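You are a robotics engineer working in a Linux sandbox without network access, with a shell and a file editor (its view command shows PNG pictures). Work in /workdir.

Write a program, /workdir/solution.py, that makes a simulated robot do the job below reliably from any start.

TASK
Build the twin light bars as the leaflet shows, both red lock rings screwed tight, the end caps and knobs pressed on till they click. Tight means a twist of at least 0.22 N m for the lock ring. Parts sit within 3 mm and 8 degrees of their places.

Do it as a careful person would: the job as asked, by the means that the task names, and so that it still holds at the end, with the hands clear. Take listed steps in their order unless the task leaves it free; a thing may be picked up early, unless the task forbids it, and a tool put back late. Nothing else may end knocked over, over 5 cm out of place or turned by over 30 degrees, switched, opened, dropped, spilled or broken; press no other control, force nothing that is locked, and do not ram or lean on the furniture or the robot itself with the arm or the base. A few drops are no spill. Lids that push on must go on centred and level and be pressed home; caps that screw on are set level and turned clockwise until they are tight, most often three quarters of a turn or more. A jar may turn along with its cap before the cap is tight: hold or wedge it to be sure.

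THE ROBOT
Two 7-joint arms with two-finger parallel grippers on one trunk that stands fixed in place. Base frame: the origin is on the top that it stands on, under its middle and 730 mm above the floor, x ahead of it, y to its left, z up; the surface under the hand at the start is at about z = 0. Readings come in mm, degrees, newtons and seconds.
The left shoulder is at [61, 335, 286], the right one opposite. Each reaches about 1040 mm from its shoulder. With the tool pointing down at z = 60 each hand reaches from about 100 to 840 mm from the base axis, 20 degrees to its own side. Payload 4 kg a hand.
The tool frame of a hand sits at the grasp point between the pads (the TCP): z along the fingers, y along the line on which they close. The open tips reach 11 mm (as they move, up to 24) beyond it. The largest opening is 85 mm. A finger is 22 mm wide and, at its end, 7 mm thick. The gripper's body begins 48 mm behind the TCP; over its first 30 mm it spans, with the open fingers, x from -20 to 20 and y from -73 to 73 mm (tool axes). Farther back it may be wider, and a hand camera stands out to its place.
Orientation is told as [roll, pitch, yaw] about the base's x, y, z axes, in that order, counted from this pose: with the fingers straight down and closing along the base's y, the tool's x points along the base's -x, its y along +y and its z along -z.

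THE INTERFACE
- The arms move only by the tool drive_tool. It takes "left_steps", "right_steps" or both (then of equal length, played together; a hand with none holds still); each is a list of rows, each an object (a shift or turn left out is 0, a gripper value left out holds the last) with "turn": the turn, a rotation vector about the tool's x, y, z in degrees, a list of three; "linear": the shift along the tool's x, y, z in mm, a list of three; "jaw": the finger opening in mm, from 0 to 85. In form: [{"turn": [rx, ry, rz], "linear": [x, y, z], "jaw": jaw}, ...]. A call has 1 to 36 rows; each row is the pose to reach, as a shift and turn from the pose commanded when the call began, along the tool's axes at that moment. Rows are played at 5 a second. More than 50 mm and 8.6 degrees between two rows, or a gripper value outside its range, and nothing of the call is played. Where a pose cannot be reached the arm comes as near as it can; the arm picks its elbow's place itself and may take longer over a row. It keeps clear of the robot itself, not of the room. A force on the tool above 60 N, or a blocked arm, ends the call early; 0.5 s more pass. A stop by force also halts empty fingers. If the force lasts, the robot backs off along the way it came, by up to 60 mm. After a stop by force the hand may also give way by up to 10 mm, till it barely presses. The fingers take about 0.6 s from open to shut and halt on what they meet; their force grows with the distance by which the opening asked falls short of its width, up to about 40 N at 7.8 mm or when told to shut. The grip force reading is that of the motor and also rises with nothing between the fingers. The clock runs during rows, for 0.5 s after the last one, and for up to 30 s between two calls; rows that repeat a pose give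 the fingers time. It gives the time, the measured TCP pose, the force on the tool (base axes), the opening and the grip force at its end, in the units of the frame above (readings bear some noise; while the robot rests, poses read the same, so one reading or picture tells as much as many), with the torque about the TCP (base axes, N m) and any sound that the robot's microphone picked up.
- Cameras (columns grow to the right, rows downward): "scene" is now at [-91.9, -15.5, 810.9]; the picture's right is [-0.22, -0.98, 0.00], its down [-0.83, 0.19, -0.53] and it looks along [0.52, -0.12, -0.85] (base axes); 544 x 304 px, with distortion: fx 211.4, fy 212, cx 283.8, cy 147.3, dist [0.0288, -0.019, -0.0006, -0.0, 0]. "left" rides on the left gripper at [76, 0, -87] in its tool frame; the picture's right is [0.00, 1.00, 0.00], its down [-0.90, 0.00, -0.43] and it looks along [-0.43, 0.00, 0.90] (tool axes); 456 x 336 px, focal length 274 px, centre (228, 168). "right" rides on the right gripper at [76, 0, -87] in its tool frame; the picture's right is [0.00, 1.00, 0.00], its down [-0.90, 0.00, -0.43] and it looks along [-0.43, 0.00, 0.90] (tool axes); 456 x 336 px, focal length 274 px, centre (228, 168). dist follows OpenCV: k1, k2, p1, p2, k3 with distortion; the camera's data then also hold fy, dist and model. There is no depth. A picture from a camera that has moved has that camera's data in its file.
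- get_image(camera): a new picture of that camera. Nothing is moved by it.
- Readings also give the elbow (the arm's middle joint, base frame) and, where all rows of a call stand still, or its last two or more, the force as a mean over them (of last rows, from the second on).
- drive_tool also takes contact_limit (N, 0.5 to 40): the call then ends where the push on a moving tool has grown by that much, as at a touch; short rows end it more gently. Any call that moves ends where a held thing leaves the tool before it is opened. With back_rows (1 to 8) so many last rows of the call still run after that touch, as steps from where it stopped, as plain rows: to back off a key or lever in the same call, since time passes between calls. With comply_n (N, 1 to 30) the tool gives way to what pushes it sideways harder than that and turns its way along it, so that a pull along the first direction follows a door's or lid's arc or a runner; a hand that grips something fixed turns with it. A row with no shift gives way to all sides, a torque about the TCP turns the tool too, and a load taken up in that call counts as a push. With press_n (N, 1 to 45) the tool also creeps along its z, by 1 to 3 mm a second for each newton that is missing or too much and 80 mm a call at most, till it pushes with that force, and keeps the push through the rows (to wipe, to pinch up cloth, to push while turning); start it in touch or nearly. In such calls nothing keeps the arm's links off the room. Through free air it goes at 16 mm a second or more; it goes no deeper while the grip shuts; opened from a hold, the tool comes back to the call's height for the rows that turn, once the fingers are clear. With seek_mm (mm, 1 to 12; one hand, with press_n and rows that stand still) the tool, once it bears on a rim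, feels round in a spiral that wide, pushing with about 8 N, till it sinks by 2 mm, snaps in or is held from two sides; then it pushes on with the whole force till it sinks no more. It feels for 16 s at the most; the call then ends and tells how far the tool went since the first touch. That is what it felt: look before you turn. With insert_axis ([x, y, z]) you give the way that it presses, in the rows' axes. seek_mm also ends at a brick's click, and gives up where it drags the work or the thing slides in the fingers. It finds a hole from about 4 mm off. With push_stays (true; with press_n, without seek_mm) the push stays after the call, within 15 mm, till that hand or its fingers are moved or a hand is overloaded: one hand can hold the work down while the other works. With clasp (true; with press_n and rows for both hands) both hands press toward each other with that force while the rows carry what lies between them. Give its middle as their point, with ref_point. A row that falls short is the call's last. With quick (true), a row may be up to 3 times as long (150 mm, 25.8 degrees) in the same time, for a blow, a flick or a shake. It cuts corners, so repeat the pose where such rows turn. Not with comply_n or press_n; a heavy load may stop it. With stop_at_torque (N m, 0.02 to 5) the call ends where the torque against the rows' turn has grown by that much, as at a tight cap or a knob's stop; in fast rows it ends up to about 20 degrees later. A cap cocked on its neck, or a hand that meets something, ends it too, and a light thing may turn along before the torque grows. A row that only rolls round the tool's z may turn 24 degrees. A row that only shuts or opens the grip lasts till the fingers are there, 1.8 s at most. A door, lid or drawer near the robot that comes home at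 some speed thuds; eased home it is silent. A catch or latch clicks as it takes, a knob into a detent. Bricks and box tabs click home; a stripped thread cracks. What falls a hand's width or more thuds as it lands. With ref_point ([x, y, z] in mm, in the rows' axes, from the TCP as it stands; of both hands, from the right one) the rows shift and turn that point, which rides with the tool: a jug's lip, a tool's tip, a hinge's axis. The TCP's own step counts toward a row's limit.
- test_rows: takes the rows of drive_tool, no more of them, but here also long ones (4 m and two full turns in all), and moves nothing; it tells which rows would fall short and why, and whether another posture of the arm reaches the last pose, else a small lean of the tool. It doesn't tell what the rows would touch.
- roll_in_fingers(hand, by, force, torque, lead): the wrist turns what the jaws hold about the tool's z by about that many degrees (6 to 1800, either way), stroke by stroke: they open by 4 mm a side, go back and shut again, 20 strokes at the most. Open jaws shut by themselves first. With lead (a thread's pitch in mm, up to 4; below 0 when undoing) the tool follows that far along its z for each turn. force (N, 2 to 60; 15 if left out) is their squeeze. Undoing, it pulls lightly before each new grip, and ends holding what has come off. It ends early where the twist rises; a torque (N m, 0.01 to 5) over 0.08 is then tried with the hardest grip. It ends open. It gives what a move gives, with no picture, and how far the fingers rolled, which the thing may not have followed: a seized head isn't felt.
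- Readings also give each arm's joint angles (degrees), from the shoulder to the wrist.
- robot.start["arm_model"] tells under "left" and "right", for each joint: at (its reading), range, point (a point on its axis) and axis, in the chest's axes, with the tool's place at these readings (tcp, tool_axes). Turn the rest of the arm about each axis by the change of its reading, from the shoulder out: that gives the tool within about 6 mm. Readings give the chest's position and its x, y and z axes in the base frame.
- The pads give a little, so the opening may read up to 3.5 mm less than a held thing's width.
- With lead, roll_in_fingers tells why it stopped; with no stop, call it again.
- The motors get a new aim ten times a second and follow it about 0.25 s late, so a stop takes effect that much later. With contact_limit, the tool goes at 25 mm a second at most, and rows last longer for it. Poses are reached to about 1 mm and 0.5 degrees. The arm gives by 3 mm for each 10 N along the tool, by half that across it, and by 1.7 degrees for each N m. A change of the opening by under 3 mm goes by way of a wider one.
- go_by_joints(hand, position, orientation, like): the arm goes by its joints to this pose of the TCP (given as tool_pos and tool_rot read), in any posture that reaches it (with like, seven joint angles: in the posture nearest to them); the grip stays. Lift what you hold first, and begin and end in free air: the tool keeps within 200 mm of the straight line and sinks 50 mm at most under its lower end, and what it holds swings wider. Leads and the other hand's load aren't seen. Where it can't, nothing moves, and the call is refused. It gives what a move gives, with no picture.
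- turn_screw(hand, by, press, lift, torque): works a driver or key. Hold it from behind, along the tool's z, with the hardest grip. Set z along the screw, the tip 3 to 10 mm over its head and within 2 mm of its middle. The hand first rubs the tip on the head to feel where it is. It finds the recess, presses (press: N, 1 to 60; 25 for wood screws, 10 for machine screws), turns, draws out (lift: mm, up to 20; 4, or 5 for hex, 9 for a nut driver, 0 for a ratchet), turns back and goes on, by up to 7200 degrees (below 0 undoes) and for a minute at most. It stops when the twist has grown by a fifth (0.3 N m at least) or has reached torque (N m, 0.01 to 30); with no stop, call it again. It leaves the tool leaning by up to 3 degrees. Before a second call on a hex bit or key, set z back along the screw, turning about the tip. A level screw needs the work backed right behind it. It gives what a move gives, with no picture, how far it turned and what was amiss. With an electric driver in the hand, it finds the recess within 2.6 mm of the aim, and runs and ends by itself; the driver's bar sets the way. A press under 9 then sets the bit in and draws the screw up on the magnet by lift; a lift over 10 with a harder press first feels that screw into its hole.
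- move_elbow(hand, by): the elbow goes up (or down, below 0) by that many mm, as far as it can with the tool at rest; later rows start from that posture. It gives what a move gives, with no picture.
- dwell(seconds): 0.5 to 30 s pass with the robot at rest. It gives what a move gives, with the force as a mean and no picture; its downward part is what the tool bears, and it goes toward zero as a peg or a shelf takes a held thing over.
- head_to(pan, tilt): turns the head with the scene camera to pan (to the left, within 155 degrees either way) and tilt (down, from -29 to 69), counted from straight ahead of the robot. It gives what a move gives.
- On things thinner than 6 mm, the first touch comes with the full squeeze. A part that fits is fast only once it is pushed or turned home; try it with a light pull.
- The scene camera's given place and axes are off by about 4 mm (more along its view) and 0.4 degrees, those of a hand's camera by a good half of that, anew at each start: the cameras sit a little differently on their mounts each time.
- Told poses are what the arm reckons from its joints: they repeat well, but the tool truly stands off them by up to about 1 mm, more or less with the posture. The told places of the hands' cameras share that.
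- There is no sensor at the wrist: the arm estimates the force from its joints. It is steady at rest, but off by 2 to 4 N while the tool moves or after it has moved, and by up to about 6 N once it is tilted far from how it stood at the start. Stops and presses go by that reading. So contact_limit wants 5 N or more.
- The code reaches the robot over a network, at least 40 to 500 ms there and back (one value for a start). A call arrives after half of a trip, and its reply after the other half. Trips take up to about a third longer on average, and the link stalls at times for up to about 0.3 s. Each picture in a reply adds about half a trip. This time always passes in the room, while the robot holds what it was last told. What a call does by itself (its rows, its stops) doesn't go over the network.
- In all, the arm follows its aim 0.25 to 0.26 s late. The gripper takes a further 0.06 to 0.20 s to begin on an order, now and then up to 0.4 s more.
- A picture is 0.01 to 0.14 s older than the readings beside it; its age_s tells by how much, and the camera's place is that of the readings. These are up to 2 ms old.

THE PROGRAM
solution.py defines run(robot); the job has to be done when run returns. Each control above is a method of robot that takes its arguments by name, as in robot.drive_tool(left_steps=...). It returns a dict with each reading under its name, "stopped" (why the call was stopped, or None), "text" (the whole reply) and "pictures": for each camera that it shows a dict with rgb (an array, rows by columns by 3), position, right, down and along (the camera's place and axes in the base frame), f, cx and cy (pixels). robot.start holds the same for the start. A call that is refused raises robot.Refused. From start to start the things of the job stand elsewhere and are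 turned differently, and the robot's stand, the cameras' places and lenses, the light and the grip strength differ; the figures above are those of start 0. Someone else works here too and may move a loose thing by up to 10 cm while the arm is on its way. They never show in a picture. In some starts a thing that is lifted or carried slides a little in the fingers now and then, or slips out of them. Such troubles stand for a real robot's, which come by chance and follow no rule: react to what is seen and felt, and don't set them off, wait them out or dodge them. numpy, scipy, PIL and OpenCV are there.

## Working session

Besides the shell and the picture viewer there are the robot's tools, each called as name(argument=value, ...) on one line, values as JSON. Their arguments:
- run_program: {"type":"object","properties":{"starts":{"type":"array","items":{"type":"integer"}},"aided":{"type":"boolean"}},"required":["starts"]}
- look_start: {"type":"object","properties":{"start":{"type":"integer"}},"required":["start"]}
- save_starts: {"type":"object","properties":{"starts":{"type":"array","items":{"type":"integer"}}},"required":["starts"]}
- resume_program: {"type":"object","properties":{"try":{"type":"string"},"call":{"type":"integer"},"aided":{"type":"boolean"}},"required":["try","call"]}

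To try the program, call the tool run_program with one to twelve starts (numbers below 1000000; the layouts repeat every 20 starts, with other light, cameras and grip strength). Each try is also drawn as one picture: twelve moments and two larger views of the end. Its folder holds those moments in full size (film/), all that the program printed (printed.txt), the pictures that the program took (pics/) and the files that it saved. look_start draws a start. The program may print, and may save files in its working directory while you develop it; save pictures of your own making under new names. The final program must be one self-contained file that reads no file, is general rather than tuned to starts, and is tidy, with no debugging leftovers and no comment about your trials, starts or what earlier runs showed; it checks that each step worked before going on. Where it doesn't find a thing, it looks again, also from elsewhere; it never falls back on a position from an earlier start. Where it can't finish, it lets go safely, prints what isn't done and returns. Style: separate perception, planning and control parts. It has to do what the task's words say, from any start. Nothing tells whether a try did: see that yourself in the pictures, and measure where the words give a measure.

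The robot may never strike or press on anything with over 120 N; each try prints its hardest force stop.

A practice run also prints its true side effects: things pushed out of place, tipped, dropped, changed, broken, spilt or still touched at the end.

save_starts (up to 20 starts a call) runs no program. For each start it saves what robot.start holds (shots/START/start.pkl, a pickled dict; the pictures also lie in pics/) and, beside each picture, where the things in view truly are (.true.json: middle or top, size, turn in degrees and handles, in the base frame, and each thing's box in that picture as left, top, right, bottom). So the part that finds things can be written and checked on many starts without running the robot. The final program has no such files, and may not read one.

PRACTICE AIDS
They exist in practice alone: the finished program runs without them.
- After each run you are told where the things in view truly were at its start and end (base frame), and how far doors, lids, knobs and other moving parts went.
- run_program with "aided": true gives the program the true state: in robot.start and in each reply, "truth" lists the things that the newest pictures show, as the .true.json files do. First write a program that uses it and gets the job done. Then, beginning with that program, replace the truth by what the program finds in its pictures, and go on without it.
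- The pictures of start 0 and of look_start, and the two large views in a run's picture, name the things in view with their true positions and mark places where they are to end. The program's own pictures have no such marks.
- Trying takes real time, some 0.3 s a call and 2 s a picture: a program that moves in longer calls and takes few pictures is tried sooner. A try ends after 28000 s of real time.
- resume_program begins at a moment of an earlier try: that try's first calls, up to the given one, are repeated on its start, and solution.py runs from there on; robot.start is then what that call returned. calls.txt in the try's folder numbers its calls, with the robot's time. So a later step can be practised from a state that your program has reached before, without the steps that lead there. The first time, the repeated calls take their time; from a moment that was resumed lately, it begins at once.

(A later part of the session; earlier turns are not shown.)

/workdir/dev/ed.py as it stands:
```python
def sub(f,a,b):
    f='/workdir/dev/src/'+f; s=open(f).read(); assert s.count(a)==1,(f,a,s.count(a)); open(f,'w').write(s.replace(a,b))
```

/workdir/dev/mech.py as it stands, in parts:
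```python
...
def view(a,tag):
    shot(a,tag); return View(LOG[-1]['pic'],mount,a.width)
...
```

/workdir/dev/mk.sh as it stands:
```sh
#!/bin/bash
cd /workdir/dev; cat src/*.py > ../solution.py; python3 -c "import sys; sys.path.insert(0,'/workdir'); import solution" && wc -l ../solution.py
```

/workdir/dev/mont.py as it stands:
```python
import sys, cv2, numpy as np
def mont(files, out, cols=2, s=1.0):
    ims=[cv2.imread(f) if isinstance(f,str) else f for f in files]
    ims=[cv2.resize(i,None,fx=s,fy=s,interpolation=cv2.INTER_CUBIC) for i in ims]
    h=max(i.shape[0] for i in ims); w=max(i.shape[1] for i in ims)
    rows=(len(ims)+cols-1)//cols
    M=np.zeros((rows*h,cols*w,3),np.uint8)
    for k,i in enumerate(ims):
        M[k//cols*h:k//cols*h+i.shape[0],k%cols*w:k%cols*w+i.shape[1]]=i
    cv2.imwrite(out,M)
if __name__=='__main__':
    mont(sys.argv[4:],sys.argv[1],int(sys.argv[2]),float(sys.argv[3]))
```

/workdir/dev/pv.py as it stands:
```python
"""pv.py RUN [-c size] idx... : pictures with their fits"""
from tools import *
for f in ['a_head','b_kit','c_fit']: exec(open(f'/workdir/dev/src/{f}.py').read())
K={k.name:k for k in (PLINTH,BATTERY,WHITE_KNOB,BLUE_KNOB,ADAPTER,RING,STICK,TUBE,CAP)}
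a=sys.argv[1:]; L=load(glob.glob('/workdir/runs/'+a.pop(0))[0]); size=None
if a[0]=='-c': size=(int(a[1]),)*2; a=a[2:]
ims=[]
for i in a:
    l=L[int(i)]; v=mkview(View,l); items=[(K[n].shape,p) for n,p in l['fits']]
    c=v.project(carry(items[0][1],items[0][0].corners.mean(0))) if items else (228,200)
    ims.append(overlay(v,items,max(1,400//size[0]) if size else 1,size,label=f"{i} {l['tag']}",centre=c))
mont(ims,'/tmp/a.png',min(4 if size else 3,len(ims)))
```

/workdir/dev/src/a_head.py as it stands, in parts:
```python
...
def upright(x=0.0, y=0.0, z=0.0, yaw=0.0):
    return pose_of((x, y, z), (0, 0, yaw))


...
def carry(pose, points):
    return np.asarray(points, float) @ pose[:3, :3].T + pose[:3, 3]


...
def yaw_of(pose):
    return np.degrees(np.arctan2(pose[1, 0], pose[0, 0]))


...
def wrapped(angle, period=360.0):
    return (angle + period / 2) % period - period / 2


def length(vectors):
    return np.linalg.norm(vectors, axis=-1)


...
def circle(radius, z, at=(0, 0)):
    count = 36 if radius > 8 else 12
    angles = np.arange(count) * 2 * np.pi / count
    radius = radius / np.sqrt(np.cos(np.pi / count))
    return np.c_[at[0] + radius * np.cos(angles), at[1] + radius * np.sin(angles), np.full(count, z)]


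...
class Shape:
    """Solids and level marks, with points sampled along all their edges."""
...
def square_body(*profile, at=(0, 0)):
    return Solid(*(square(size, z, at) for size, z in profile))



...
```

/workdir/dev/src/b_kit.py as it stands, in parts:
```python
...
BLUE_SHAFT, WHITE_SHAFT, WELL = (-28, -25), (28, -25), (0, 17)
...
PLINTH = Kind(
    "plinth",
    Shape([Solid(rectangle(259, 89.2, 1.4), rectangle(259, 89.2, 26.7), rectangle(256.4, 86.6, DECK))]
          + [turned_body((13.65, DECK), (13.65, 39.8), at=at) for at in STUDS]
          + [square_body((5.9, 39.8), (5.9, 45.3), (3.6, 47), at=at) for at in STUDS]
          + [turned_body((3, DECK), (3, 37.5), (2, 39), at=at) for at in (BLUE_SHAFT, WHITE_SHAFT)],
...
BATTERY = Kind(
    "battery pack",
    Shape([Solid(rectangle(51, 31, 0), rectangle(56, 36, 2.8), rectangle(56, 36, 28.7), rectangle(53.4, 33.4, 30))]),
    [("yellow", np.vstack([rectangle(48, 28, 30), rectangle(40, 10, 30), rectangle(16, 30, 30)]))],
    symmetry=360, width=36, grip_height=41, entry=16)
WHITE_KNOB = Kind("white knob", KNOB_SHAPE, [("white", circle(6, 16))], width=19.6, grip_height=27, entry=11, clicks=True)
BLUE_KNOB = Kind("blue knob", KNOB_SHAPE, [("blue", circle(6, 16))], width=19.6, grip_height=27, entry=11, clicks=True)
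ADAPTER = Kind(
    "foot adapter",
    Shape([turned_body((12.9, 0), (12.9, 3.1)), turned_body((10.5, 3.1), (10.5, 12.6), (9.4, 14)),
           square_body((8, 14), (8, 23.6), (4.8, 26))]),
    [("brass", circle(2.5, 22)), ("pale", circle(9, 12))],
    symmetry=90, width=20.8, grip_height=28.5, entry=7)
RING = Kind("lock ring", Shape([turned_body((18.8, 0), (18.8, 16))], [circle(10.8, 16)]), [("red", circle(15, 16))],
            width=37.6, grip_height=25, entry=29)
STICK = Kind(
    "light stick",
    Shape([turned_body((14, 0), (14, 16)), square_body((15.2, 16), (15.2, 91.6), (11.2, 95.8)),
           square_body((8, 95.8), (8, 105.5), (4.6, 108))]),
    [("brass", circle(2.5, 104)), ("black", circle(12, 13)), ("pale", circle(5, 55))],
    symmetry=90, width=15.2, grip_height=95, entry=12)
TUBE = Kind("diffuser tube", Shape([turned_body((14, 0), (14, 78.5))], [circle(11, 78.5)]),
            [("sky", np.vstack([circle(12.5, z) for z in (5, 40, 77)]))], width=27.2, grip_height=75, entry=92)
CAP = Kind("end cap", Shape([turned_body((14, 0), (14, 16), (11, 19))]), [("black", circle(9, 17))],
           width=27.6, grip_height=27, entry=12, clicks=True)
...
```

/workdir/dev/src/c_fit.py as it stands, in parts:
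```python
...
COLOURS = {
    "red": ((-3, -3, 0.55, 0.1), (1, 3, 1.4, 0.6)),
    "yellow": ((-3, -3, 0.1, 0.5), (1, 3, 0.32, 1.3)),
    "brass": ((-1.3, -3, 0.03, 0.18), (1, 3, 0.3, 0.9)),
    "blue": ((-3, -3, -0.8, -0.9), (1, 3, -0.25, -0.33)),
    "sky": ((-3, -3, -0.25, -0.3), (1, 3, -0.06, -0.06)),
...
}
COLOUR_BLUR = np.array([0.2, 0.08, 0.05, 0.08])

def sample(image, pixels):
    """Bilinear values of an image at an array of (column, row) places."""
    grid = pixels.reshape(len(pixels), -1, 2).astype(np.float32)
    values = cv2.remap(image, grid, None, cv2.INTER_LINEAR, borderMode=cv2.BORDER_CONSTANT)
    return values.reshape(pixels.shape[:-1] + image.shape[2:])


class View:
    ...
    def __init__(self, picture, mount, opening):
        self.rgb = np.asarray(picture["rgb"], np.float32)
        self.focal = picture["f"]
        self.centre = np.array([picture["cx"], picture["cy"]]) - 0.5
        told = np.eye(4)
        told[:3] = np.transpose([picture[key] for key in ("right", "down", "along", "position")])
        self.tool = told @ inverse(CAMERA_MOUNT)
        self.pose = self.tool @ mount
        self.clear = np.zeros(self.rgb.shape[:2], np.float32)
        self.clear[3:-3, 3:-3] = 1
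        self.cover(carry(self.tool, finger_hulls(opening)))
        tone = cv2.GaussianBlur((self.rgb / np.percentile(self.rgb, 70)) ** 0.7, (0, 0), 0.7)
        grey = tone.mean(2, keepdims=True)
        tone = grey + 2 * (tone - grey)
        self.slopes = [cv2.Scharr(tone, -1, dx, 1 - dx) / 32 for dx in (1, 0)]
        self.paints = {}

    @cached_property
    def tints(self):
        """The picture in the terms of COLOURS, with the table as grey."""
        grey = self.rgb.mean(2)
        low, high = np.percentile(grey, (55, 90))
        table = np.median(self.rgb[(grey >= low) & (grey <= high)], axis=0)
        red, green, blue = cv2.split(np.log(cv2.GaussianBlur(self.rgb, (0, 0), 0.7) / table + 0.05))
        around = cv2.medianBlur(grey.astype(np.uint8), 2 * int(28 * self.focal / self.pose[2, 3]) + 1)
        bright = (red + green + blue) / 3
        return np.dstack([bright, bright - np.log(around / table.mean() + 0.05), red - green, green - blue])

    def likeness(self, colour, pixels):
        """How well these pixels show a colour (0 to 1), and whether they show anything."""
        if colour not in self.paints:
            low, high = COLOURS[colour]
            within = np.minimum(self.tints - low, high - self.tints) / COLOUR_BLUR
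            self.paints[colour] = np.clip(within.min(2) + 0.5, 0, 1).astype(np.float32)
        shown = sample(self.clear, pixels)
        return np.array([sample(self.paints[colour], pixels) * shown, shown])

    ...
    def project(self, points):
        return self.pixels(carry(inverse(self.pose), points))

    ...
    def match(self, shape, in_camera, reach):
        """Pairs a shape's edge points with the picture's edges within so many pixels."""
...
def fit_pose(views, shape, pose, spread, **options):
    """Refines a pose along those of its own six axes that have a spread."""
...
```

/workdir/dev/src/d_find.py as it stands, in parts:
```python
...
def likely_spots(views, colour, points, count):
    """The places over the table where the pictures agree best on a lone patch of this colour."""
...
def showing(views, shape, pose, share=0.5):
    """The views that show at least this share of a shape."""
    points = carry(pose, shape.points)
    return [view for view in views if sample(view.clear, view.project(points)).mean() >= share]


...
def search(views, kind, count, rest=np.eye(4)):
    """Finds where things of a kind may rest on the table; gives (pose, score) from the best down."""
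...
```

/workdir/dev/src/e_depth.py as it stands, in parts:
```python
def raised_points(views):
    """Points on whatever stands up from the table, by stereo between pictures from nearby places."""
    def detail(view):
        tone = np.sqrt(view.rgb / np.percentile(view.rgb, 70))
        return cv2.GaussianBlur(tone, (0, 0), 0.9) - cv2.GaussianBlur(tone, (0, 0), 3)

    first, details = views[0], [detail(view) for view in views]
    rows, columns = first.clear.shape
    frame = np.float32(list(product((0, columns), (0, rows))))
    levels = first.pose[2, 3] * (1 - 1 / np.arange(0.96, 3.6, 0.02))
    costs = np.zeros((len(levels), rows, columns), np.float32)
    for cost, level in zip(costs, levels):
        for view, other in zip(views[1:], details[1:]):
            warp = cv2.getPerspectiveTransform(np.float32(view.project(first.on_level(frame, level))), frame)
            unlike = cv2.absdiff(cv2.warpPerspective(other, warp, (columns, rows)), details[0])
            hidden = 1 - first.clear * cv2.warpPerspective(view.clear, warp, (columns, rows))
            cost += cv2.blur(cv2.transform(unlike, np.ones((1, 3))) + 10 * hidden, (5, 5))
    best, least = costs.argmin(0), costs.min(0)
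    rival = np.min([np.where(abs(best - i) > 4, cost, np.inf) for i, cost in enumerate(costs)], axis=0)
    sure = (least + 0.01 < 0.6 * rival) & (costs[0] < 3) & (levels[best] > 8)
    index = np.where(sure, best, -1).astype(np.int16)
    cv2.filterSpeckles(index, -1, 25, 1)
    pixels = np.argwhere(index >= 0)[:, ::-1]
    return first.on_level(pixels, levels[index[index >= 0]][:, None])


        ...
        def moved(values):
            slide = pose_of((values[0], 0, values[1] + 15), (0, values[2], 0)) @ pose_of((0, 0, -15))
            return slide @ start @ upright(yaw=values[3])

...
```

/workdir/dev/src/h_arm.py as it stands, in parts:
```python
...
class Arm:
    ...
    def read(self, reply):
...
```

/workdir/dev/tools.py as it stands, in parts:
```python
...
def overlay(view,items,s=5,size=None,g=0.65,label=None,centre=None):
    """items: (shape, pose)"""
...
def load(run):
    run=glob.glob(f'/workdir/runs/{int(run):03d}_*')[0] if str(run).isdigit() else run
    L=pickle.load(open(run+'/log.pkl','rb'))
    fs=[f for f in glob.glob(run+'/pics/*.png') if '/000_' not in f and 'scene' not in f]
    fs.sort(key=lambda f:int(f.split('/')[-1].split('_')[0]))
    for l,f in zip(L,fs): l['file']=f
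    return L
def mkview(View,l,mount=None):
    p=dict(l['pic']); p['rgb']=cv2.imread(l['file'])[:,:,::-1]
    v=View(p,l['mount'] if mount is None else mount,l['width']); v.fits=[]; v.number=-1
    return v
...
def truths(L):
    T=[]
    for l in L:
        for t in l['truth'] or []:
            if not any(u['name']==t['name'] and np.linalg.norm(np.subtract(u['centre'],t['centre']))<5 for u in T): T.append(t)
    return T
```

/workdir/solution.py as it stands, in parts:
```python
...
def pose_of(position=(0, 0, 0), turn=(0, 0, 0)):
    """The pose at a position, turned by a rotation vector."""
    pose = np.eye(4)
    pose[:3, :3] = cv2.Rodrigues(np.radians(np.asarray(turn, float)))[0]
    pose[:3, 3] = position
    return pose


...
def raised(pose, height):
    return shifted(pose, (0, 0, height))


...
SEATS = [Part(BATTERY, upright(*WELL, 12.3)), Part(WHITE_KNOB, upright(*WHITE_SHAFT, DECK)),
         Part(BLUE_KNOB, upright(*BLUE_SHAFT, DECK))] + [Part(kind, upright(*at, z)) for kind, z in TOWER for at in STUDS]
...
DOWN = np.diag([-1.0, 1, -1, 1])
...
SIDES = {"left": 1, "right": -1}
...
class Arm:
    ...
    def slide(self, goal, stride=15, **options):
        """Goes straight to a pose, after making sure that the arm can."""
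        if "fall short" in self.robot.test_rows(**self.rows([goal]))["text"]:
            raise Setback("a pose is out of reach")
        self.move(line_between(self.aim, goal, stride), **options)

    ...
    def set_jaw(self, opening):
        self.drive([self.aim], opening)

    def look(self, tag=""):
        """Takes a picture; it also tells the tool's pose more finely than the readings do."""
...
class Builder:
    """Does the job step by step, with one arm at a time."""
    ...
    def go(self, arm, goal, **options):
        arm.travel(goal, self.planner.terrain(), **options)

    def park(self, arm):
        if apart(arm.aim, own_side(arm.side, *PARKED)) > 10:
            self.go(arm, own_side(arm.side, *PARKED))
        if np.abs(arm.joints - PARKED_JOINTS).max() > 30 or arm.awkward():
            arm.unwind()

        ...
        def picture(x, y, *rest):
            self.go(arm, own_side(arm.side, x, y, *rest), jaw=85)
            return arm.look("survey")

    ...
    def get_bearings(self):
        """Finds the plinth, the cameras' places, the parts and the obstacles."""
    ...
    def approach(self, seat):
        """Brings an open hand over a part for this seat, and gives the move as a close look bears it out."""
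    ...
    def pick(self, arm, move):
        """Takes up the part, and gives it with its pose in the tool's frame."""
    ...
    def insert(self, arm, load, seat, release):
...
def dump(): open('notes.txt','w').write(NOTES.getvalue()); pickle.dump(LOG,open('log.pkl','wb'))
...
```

View /tmp/b.png

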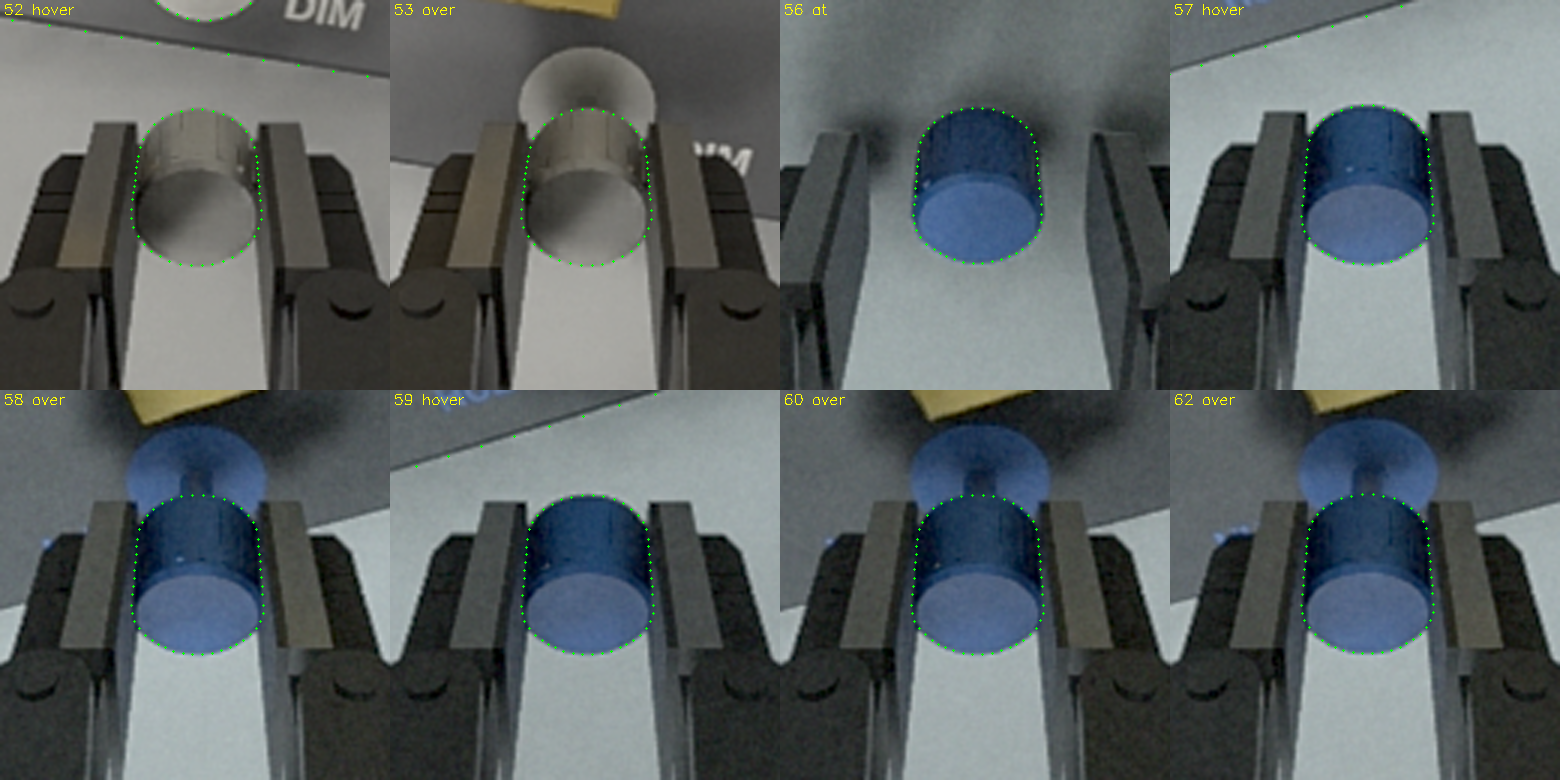

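```bash
cd /workdir/dev; cat > moved.py <<'E'
from tools import *
for run in sorted(sum([glob.glob('/workdir/runs/'+a) for a in sys.argv[1:]],[])):
    try: L=load(run)
    except Exception: continue
    seen=[]; out=[]
    for i,l in enumerate(L):
        for t in l['truth'] or []:
            m=[u for u in seen if u[0]['name']==t['name'] and np.linalg.norm(np.subtract(u[0]['centre'],t['centre']))<4]
            if m: m[0][2]=i
            else: seen.append([t,i,i])
    print(run[-12:])
    for t,a,b in seen:
        if a>36 and (t['foot_top_z'][0]<1 or t['tilt']>15):
            print('  new',t['name'],t['centre'],'tilt',t['tilt'],a,L[a]['tag'],b,[(u['centre'][:2],d) for u,c,d in seen if u['name']==t['name'] and d<a and u['foot_top_z'][0]<1 and np.linalg.norm(np.subtract(u['centre'],t['centre']))<120])
E
python3 moved.py '017_*' '016_*' | cut -c1-170; grep -n "" ../runs/017_start1/calls.txt | sed -n 228,240p;  python3 pv.py 017_start1 85 86 47; cp /tmp/a.png /tmp/b.png; python3 pv.py 017_start14 94 96 127; python3 -c "
import cv2,numpy as np
cv2.imwrite('/tmp/a.png',np.vstack([cv2.imread('/tmp/b.png'),cv2.imread('/tmp/a.png')]))"
```

```text
s/016_start3
  new white knob [265.0, -105.0, 8.0] tilt 0 41 calib 42 []
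s/016_start9
s/017_start1
  new end cap [247.0, -208.0, 10.0] tilt 0 45 above 92 []
/017_start10
  new foot adapter [264.0, 196.0, 13.0] tilt 0 60 above 76 [([254.0, 133.0], 59)]
/017_start11
/017_start14
  new light stick [363.0, 45.0, 50.0] tilt 82 96 lost 171 []
/017_start17
s/017_start2
s/017_start7
s/017_start8
228:228 388.8 s drive_tool
229:229 388.9 s get_image
230:230 392.8 s drive_tool
231:231 392.8 s get_image
232:232 395.7 s drive_tool
233:233 395.8 s get_image
234:234 398.9 s drive_tool
235:235 398.9 s get_image
236:236 401.6 s drive_tool
237:237 401.7 s get_image
238:238 404.2 s drive_tool
239:239 404.3 s get_image
240:240 406.6 s drive_tool
```

View /tmp/a.png

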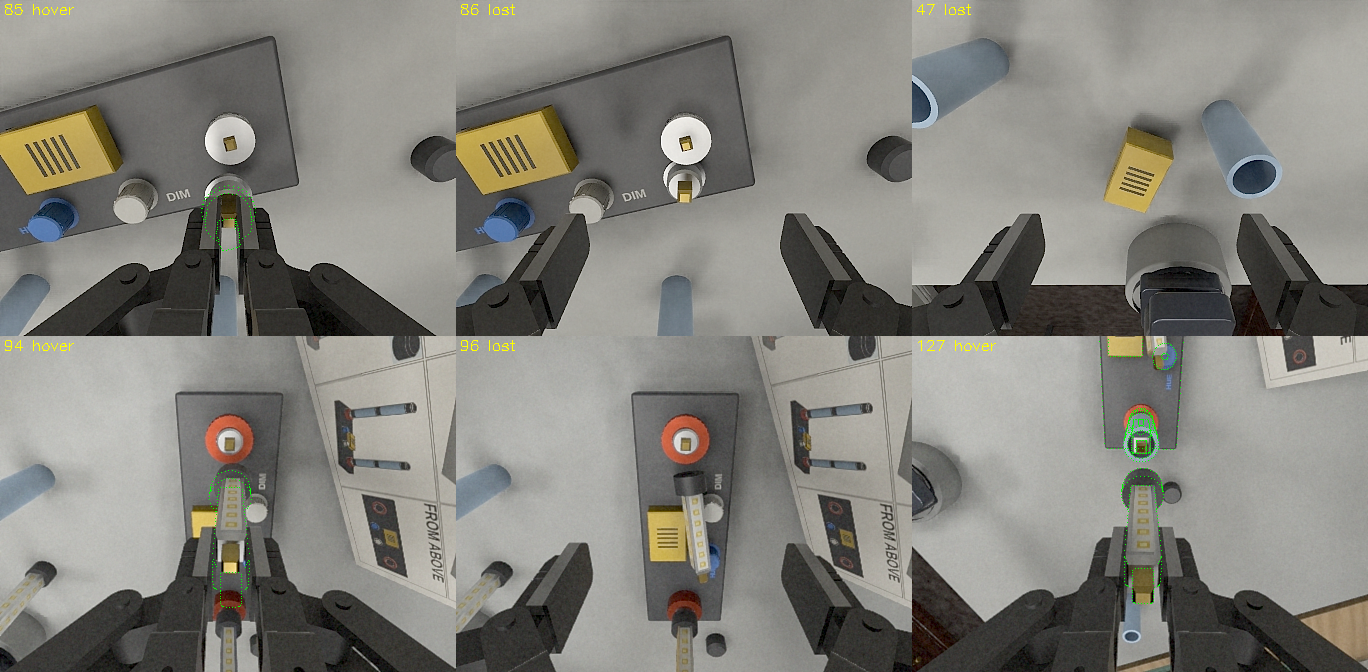

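```bash
cd /workdir/dev; cat > env.py <<'E'
from tools import *
import time,resource
for f in sorted(glob.glob('/workdir/dev/src/[a-g]*.py')): exec(open(f).read())
def note(*a): pass
def rss(): return resource.getrusage(resource.RUSAGE_SELF).ru_maxrss//1024
KINDS={k.name:k for k in (PLINTH,BATTERY,WHITE_KNOB,BLUE_KNOB,ADAPTER,RING,STICK,TUBE,CAP)}
def runs(*pats): return sorted(sum([glob.glob('/workdir/runs/'+a) for a in pats],[]))
E
cat > t9.py <<'E'
exec(open('env.py').read())
L=load(runs('017_start17')[0])
V=[mkview(View,l) for l in L]; print(rss())
for k in range(3): print([(p[:2,3].round(),round(yaw_of(p)),round(s,2)) for p,s in search(V[k::3],PLINTH,1)])
print(rss()); raised_points(V[:3]); print(rss())
print(likely_spots(V[1::3],*PLINTH.patches[0],7), carry(upright(333,58,0,89),[(*BLUE_SHAFT,28)]))
P=upright(333,58,0,89)
mont([overlay(v,[(PLINTH.shape,P)],1) for v in showing(V[1::3],PLINTH.shape,P)][:6],'/tmp/a.png',3)
E
python3 t9.py
```

```text
302
[(array([331.,  59.]), 89, np.float64(0.43)), (array([ 568., -103.]), -91, np.float64(0.09)), (array([198.,  89.]), -19, np.float64(0.07)), (array([ 259., -129.]), 51, np.float64(0.05)), (array([ 308., -207.]), 31, np.float64(0.03))]
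[(array([326.,  54.]), 101, np.float64(0.14)), (array([ 566., -105.]), -92, np.float64(0.09)), (array([137.,  44.]), -176, np.float64(0.08)), (array([252., -93.]), 37, np.float64(0.07)), (array([ 254., -112.]), 45, np.float64(0.06)), (array([ 285., -166.]), 45, np.float64(0.05))]
[(array([332.,  58.]), 89, np.float64(0.43)), (array([583., -90.]), -50, np.float64(0.09)), (array([258., -98.]), 41, np.float64(0.08)), (array([195.,  94.]), -11, np.float64(0.07)), (array([ 253., -137.]), 57, np.float64(0.06)), (array([ 285., -174.]), 49, np.float64(0.04))]
469
699
[[ 357.5   30. ]
 [ 165.    72.5]
 [ 247.5 -130. ]
 [ 282.5 -205. ]
 [ 247.5 -160. ]
 [ 545.   -80. ]] [[357.51  29.57  28.  ]]
```

View /tmp/a.png

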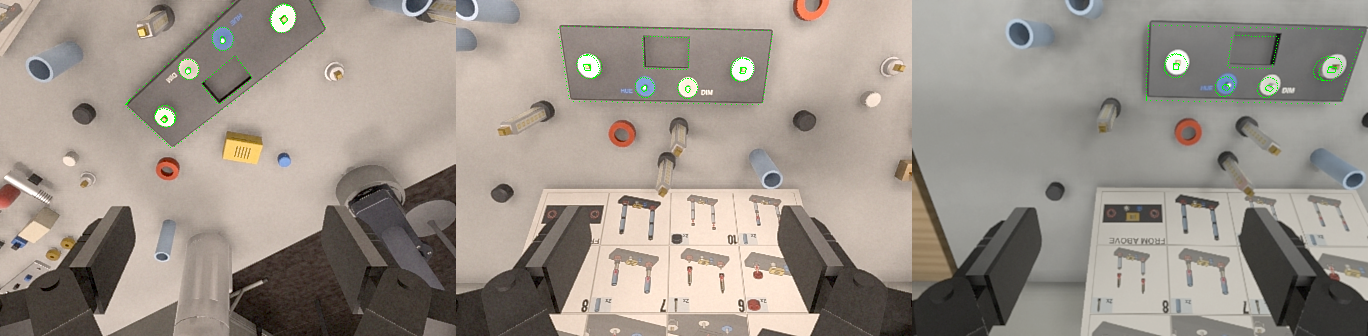

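```bash
cd /workdir/dev
cat > /tmp/e.py <<'E'
import sys; sys.path.insert(0,'/workdir/dev')
from ed import sub
sub('c_fit.py','np.asarray(picture["rgb"], np.float32)','np.ascontiguousarray(picture["rgb"], np.uint8)')
sub('c_fit.py','''        tone = cv2.GaussianBlur((self.rgb / np.percentile(self.rgb, 70)) ** 0.7, (0, 0), 0.7)
        grey = tone.mean(2, keepdims=True)
        tone = grey + 2 * (tone - grey)
        self.slopes = [cv2.Scharr(tone, -1, dx, 1 - dx) / 32 for dx in (1, 0)]
        self.paints = {}

    @cached_property
    def tints(self):
        """The picture in the terms of COLOURS, with the table as grey."""
        grey = self.rgb.mean(2)
        low, high = np.percentile(grey, (55, 90))
        table = np.median(self.rgb[(grey >= low) & (grey <= high)], axis=0)
''','''
    def tone(self, gamma):
        return (self.rgb / np.float32(np.percentile(self.rgb[::3, ::3], 70))) ** gamma

    @cached_property
    def slopes(self):
        """How the colour changes along the rows and along the columns."""
        tone = cv2.transform(cv2.GaussianBlur(self.tone(0.7), (0, 0), 0.7), 2 * np.eye(3) - 1 / 3)
        return [cv2.Scharr(tone, -1, dx, 1 - dx) / 32 for dx in (1, 0)]

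    @cached_property
    def paints(self):
        """How well each pixel shows each of the COLOURS (0 to 255), with the table taken as grey."""
        grey = cv2.transform(self.rgb, np.full((1, 3), 1 / 3))
        low, high = np.percentile(grey[::3, ::3], (55, 90))
        table = np.float32(np.median(self.rgb[(grey >= low) & (grey <= high)], axis=0))
''')
sub('c_fit.py','grey.astype(np.uint8), 2','grey, 2')
sub('c_fit.py','''        return np.dstack([bright, bright - np.log(around / table.mean() + 0.05), red - green, green - blue])
''','''        tints = bright, bright - np.log(around / table.mean() + 0.05), red - green, green - blue

        def paint(lows, highs):
            within = [np.minimum(tint - low, high - tint) / blur for tint, low, high, blur in zip(tints, lows, highs, COLOUR_BLUR)]
            return np.uint8(255 * np.clip(np.min(within, axis=0) + 0.5, 0, 1))

        return {colour: paint(*bounds) for colour, bounds in COLOURS.items()}
''')
sub('c_fit.py','''        if colour not in self.paints:
            low, high = COLOURS[colour]
            within = np.minimum(self.tints - low, high - self.tints) / COLOUR_BLUR
            self.paints[colour] = np.clip(within.min(2) + 0.5, 0, 1).astype(np.float32)
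''','')
sub('c_fit.py','sample(self.paints[colour], pixels) * shown,','sample(self.paints[colour], pixels) * shown / 255,')
sub('c_fit.py','np.array([0.2, 0.08, 0.05, 0.08])','(0.2, 0.08, 0.05, 0.08)')
sub('e_depth.py','np.sqrt(view.rgb / np.percentile(view.rgb, 70))','view.tone(0.5)')
sub('e_depth.py','''    best, least = costs.argmin(0), costs.min(0)
    rival = np.min([np.where(abs(best - i) > 4, cost, np.inf) for i, cost in enumerate(costs)], axis=0)
    sure = (least + 0.01 < 0.6 * rival) & (costs[0] < 3) & (levels[best] > 8)
''','''    best, least, shared = np.array([costs[:, row].argmin(0) for row in range(rows)]), costs.min(0), costs[0] < 3
    for number, cost in enumerate(costs):
        cost[abs(best - number) <= 4] = np.inf
    sure = (least + 0.01 < 0.6 * costs.min(0)) & shared & (levels[best] > 8)
''')
E
python3 /tmp/e.py; python3 t9.py | cut -c1-100 | head -6; ./mk.sh; cat > show2.py <<'E'

def run(robot):
    b=Builder(robot)
    try:
        b.get_bearings()
        done=set()
        for seat in SEATS:
            if seat.kind in done: continue
            done.add(seat.kind)
            try:
                arm,move=b.approach(seat)
                load=b.pick(arm,move)
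                s=SIDES[arm.side]; other=b.arms['left' if s<0 else 'right']
                arm.slide(raised(arm.aim,130),30)
                a=pose_of((400,s*50,300),(-s*80,0,0))@upright(yaw=s*90)@DOWN
                b.go(arm,a,load=load)
                o=pose_of((400,-s*30,290),(s*60,0,0))@upright(yaw=-s*90)@DOWN
                b.go(other,o,jaw=85); other.look('under').fits.append((seat.kind.name,arm.aim@load.pose))
                b.park(other)
                b.go(arm,raised(move.grasp,130),load=load)
                arm.slide(raised(move.grasp,.5),15); arm.set_jaw(seat.kind.width+16); arm.slide(raised(arm.aim,60))
                b.bench.loose.append(move.part)
            except Setback as e:
                print(e)
    finally: dump()
E
cat show2.py >> ../solution.py
```

```text
124
[(array([331.,  59.]), 89, np.float64(0.43)), (array([ 569., -103.]), -91, np.float64(0.09)), (array
[(array([326.,  54.]), 101, np.float64(0.14)), (array([ 566., -105.]), -92, np.float64(0.08)), (arra
[(array([332.,  58.]), 89, np.float64(0.43)), (array([582., -94.]), -51, np.float64(0.08)), (array([
286
371
1254 ../solution.py
```

run_program(starts=[8], aided=true)

```text
start 8: the program ran to its end; ended at 490 s after 243 calls; force stops 0; side effects: none; picture: runs/018_start8/film.png
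truly, at the start (base frame, mm): light bar plinth middle [345.0, -10.0, 24.0], turned -90.0 degrees; foot adapter middle [382.0, 173.0, 13.0], turned 109.0 degrees; light stick middle [59.0, 190.0, 54.0], turned 173.0 degrees; diffuser tube middle [178.0, 299.0, 39.0], turned 97.0 degrees; light stick middle [248.0, 175.0, 54.0], turned -166.0 degrees; diffuser tube middle [463.0, -26.0, 39.0], turned 47.0 degrees; foot adapter middle [258.0, -27.0, 13.0], turned 39.0 degrees; light stick middle [108.0, -153.0, 54.0], turned 13.0 degrees; diffuser tube middle [352.0, -247.0, 39.0], turned 111.0 degrees; light stick middle [299.0, -298.0, 54.0], turned -90.0 degrees; diffuser tube middle [437.0, -92.0, 39.0], turned 38.0 degrees; battery pack middle [209.0, 56.0, 15.0], turned 135.0 degrees; lock ring middle [449.0, 124.0, 8.0], turned -7.0 degrees; end cap middle [254.0, -98.0, 10.0], turned -162.0 degrees; blue knob middle [199.0, -25.0, 8.0], turned -9.0 degrees; lock ring middle [412.0, -193.0, 8.0], turned -77.0 degrees
truly, at the end (base frame, mm): light bar plinth middle [345.0, -10.0, 24.0], turned -90.0 degrees; foot adapter middle [382.0, 173.0, 13.0], turned 109.0 degrees; light stick middle [59.0, 190.0, 54.0], turned 173.0 degrees; diffuser tube middle [178.0, 299.0, 39.0], turned 97.0 degrees; light stick middle [248.0, 173.0, 54.0], turned -166.0 degrees; diffuser tube middle [464.0, -26.0, 39.0], turned 46.0 degrees; foot adapter middle [258.0, -27.0, 13.0], turned 39.0 degrees; light stick middle [108.0, -153.0, 54.0], turned 13.0 degrees; diffuser tube middle [352.0, -247.0, 39.0], turned 111.0 degrees; light stick middle [299.0, -298.0, 54.0], turned -90.0 degrees; diffuser tube middle [437.0, -92.0, 39.0], turned 38.0 degrees; battery pack middle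 [209.0, 56.0, 15.0], turned 135.0 degrees; lock ring middle [449.0, 124.0, 8.0], turned -8.0 degrees; end cap middle [254.0, -98.0, 10.0], turned -162.0 degrees; blue knob middle [199.0, -25.0, 8.0], turned -9.0 degrees; end cap middle [339.0, -183.0, 10.0], turned -37.0 degrees
```

```bash
cd /workdir/dev; cat > t10.py <<'E'
exec(open('env.py').read())
L=load(runs('018_start8')[0]); ims=[]; flat=[]
for l in L:
    if l['tag']!='under': continue
    v=mkview(View,l); n,p=l['fits'][0]; k=KINDS[n]
    p,s=fit_pose([v],k.shape,p,(3,3,3,2,2,2),reaches=(10,8,6,4,3,2))
    ims.append(overlay(v,[],2,(160,160),label=n,centre=v.project(p[:3,3]),g=.5))
    g=np.stack(np.meshgrid(np.arange(-20,20,.125),np.arange(-20,20,.125),[0]),-1)[:,:,0]
    im=sample(v.rgb,v.project(carry(p,g)))[...,::-1]; im=np.uint8(255*(im/255)**.5).copy()
    for r in (5,10,15): cv2.circle(im,(160+8*r,160),1,(0,255,0),-1); cv2.circle(im,(160-8*r,160),1,(0,255,0),-1); cv2.circle(im,(160,160+8*r),1,(0,255,0),-1); cv2.circle(im,(160,160-8*r),1,(0,255,0),-1)
    flat.append(im)
mont(ims[:4]+flat[:4]+ims[4:]+flat[4:],'/tmp/a.png',4)
E
python3 t10.py
```

```text
(no output)
```

View /tmp/a.png

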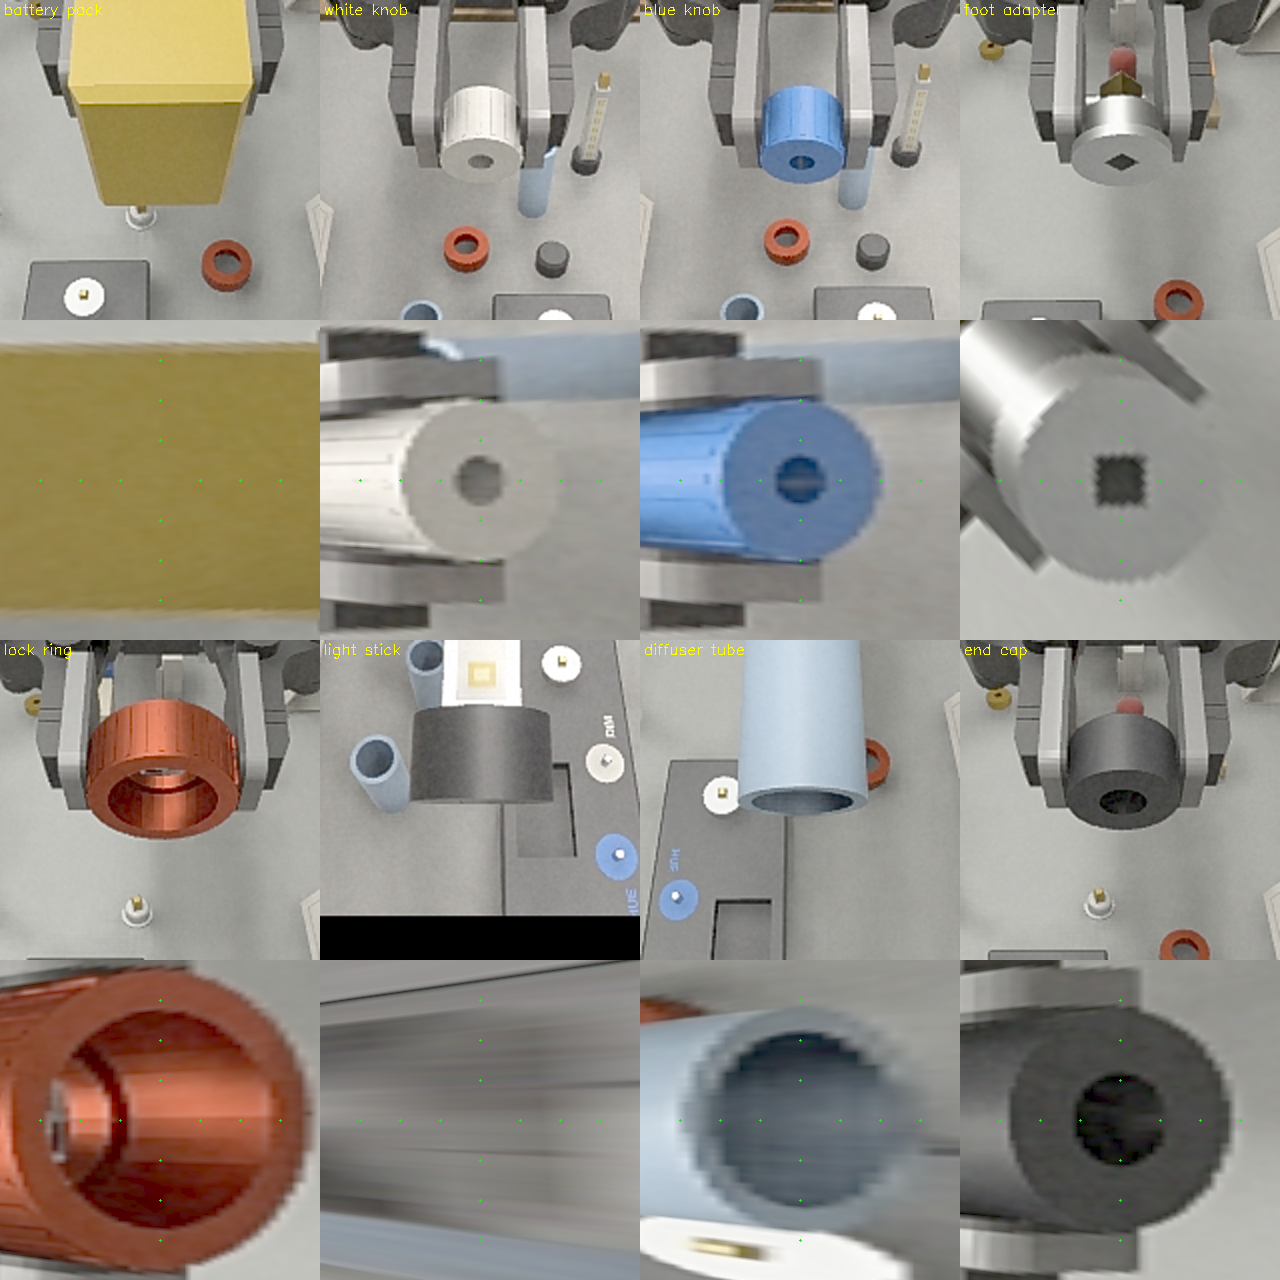

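```bash
cd /workdir/dev
cat > stats.py <<'E'
import sys,glob,re,collections,numpy as np
S=collections.defaultdict(list)
for f in sum([glob.glob(f'/workdir/runs/{a}/notes.txt') for a in sys.argv[1:]],[]):
    prev=''
    for line in open(f):
        m=re.match(r'\s*\d+ (found|locate) ([a-z ]+) \[.* ([\d.]+)$',line)
        if m: S[m[2],m[1] if m[1]=='found' else 'at' if ' locate ' in prev else 'above'].append(float(m[3]))
        if ' miss ' not in line: prev=line
for k in sorted({k for k,_ in S}): print(k.ljust(14),*[f"{w} {np.percentile(S[k,w],(0,10,50)).round(2)}" for w in('found','above','at') if S[k,w]])
E
python3 stats.py '01[5-8]*'; cat > t11.py <<'E'
exec(open('env.py').read())
import pickle
D=[]; ims=[]
for run in runs('01[5-8]*'):
    try: L=load(run)
    except Exception: continue
    for i,l in enumerate(L):
        for n,p in l.get('fits',[])[:1]:
            if n=='foot adapter' and l['tag'] in('above','at','hover','over'):
                T=[t for t in (l['truth'] if l['tag'] in('hover','over') else truths(L[:i+1])) if t['name']==n and length(np.array(t['centre'])-carry(p,(0,0,13)))<5]
                if T: D.append((l,p,T[0]['yaw']))
            if n=='battery pack' and l['tag']=='above' and len(ims)<2:
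                v=mkview(View,l); g=np.stack(np.meshgrid(np.arange(-30,30,.2),np.arange(-30,30,.2),[30]),-1)[:,:,0]
                im=sample(v.rgb,v.project(carry(p,g))); ims.append(im[...,::-1].copy())
                for a in (im[140:160,:,0].mean(0),im[:,160:166,0].mean(1)): print(np.flatnonzero(np.diff(a<.65*np.median(a[20:80])))*.2-29.9)
pickle.dump(D,open('/tmp/adapters.pkl','wb'))
for tag in('above','at','hover','over'): print(tag,np.array([wrapped(yaw_of(p)-y,90) for l,p,y in D if l['tag']==tag]).round())
for l,p,y in D[::len(D)//8][:8]:
    v=mkview(View,l); ims.append(overlay(v,[(ADAPTER.shape,p)],4,(75,75),label=l['tag']+' %.0f'%wrapped(yaw_of(p)-y,90)))
mont(ims,'/tmp/a.png',5)
E
python3 t11.py
```

```text
battery pack   found [0.68 0.7  0.76] above [0.72 0.79 0.92] at [0.79 0.82 0.9 ]
blue knob      found [0.72 0.79 0.89] above [0.52 0.75 0.89] at [0.41 0.63 0.76]
diffuser tube  found [0.57 0.65 0.73] above [0.53 0.55 0.7 ] at [0.66 0.67 0.77]
end cap        found [0.71 0.77 0.84] above [0.81 0.81 0.84] at [0.65 0.68 0.79]
foot adapter   found [0.39 0.49 0.62] above [0.   0.49 0.6 ] at [0.35 0.43 0.54]
light stick    found [0.44 0.51 0.57] above [0.49 0.55 0.64] at [0.49 0.55 0.66]
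lock ring      found [0.65 0.68 0.75] above [0.51 0.73 0.76] at [0.28 0.63 0.73]
white knob     found [0.68 0.69 0.73] above [0.49 0.53 0.56] at [0.33 0.33 0.43]
[-11.3  -8.7  -6.3  -3.7  -1.5   1.3   3.7   6.3   8.7  11.5  28.7]
[]
[-10.5  -9.5  -5.1  -4.5  -0.1   0.3   4.9   5.5  10.1  10.5]
[]
above [-3. -1.  0. -3.  5.  4.  1. -2.  5.  0. -3. -1.  4. -2.  2. -5.  3.  7.  6.  5.  2.  1.  6. -4.  3. -0. -2.  1. -1.]
at [-1.  2. -0.  4.  0.  2.  0. -1. -0.  1. -1. -0. -0.  3.  0.  1. -0.]
hover [-3.  1. -3.  2. -2.  3.  1. -2.  3. -3.  2.  2.  2.  1.  1.]
over [-3.  0. -3.  1. -2.  1.  1. -3.  3. -2.  3.  2.  2.  2.  0.]
```

View /tmp/a.png

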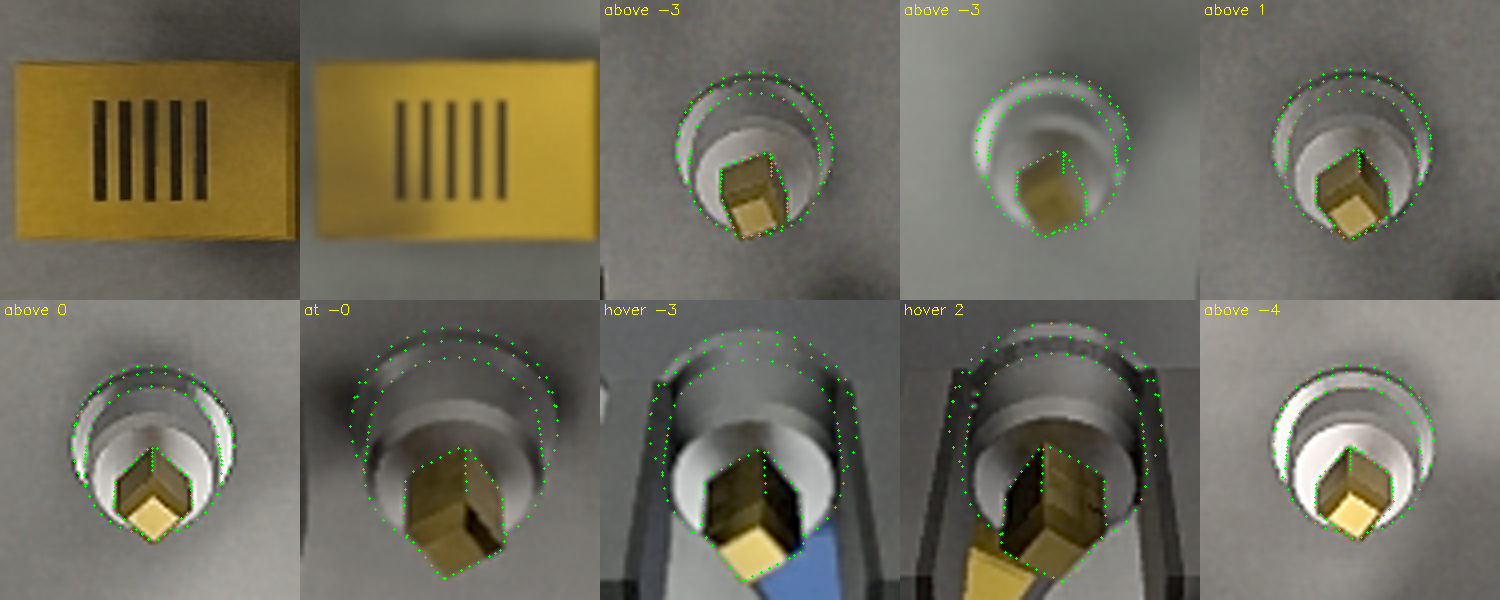

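```bash
cd /workdir/dev; cat > t12.py <<'E'
exec(open('env.py').read())
D=[(mkview(View,l),l['tag'],p,y) for l,p,y in pickle.load(open('/tmp/adapters.pkl','rb'))]
for size,top,z,allsharp in [(8,4.8,23.6,0),(8,4.8,23.6,1),(8,5.6,23.6,1),(8,5.6,24.4,1),(8,5,24.4,1),(8,5,23,1),(8,4.4,23,1),(7.8,5,23.6,1),(8.2,5,23.6,1)]:
    S=Shape([square_body((size, 14), (size, z), (top, 26))]); 
    if allsharp: S.sharp[:]=True
    R=[(tag,)+(lambda q,s:(wrapped(yaw_of(q)-y,90),s))(*fit_pose([v],S,p,(.5,.5,0,0,0,8),reaches=(2,2,1.5,1.5,1.5))) for v,tag,p,y in D]
    print(size,top,z,allsharp,*['%s rms %.1f max %.1f s %.2f'%(t,np.sqrt(np.mean([r[1]**2 for r in R if r[0]==t])),max(abs(r[1]) for r in R if r[0]==t),np.mean([r[2] for r in R if r[0]==t])) for t in('above','at','hover','over')])
E
python3 t12.py
```

```text
8 4.8 23.6 0 above rms 3.2 max 7.4 s 0.80 at rms 1.7 max 4.5 s 0.84 hover rms 1.9 max 3.6 s 0.82 over rms 1.7 max 2.7 s 0.84
8 4.8 23.6 1 above rms 1.8 max 4.2 s 0.70 at rms 1.1 max 2.5 s 0.77 hover rms 1.6 max 3.8 s 0.73 over rms 1.9 max 3.8 s 0.72
8 5.6 23.6 1 above rms 2.3 max 4.4 s 0.74 at rms 1.0 max 2.5 s 0.75 hover rms 1.2 max 2.2 s 0.74 over rms 1.6 max 3.3 s 0.76
8 5.6 24.4 1 above rms 2.8 max 6.8 s 0.70 at rms 1.5 max 3.1 s 0.70 hover rms 2.3 max 5.2 s 0.68 over rms 1.9 max 3.3 s 0.70
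8 5 24.4 1 above rms 3.0 max 7.7 s 0.69 at rms 1.4 max 3.2 s 0.71 hover rms 2.1 max 4.7 s 0.68 over rms 1.6 max 3.5 s 0.68
8 5 23 1 above rms 2.0 max 4.7 s 0.73 at rms 1.0 max 2.2 s 0.75 hover rms 1.4 max 2.6 s 0.73 over rms 2.1 max 4.5 s 0.73
8 4.4 23 1 above rms 1.9 max 4.4 s 0.67 at rms 1.1 max 2.7 s 0.68 hover rms 1.6 max 3.0 s 0.66 over rms 2.1 max 4.3 s 0.66
7.8 5 23.6 1 above rms 1.6 max 3.8 s 0.76 at rms 0.7 max 1.2 s 0.80 hover rms 1.3 max 2.5 s 0.78 over rms 1.6 max 3.4 s 0.77
8.2 5 23.6 1 above rms 2.5 max 5.5 s 0.68 at rms 1.6 max 4.2 s 0.72 hover rms 1.6 max 3.4 s 0.69 over rms 2.4 max 4.8 s 0.69
```

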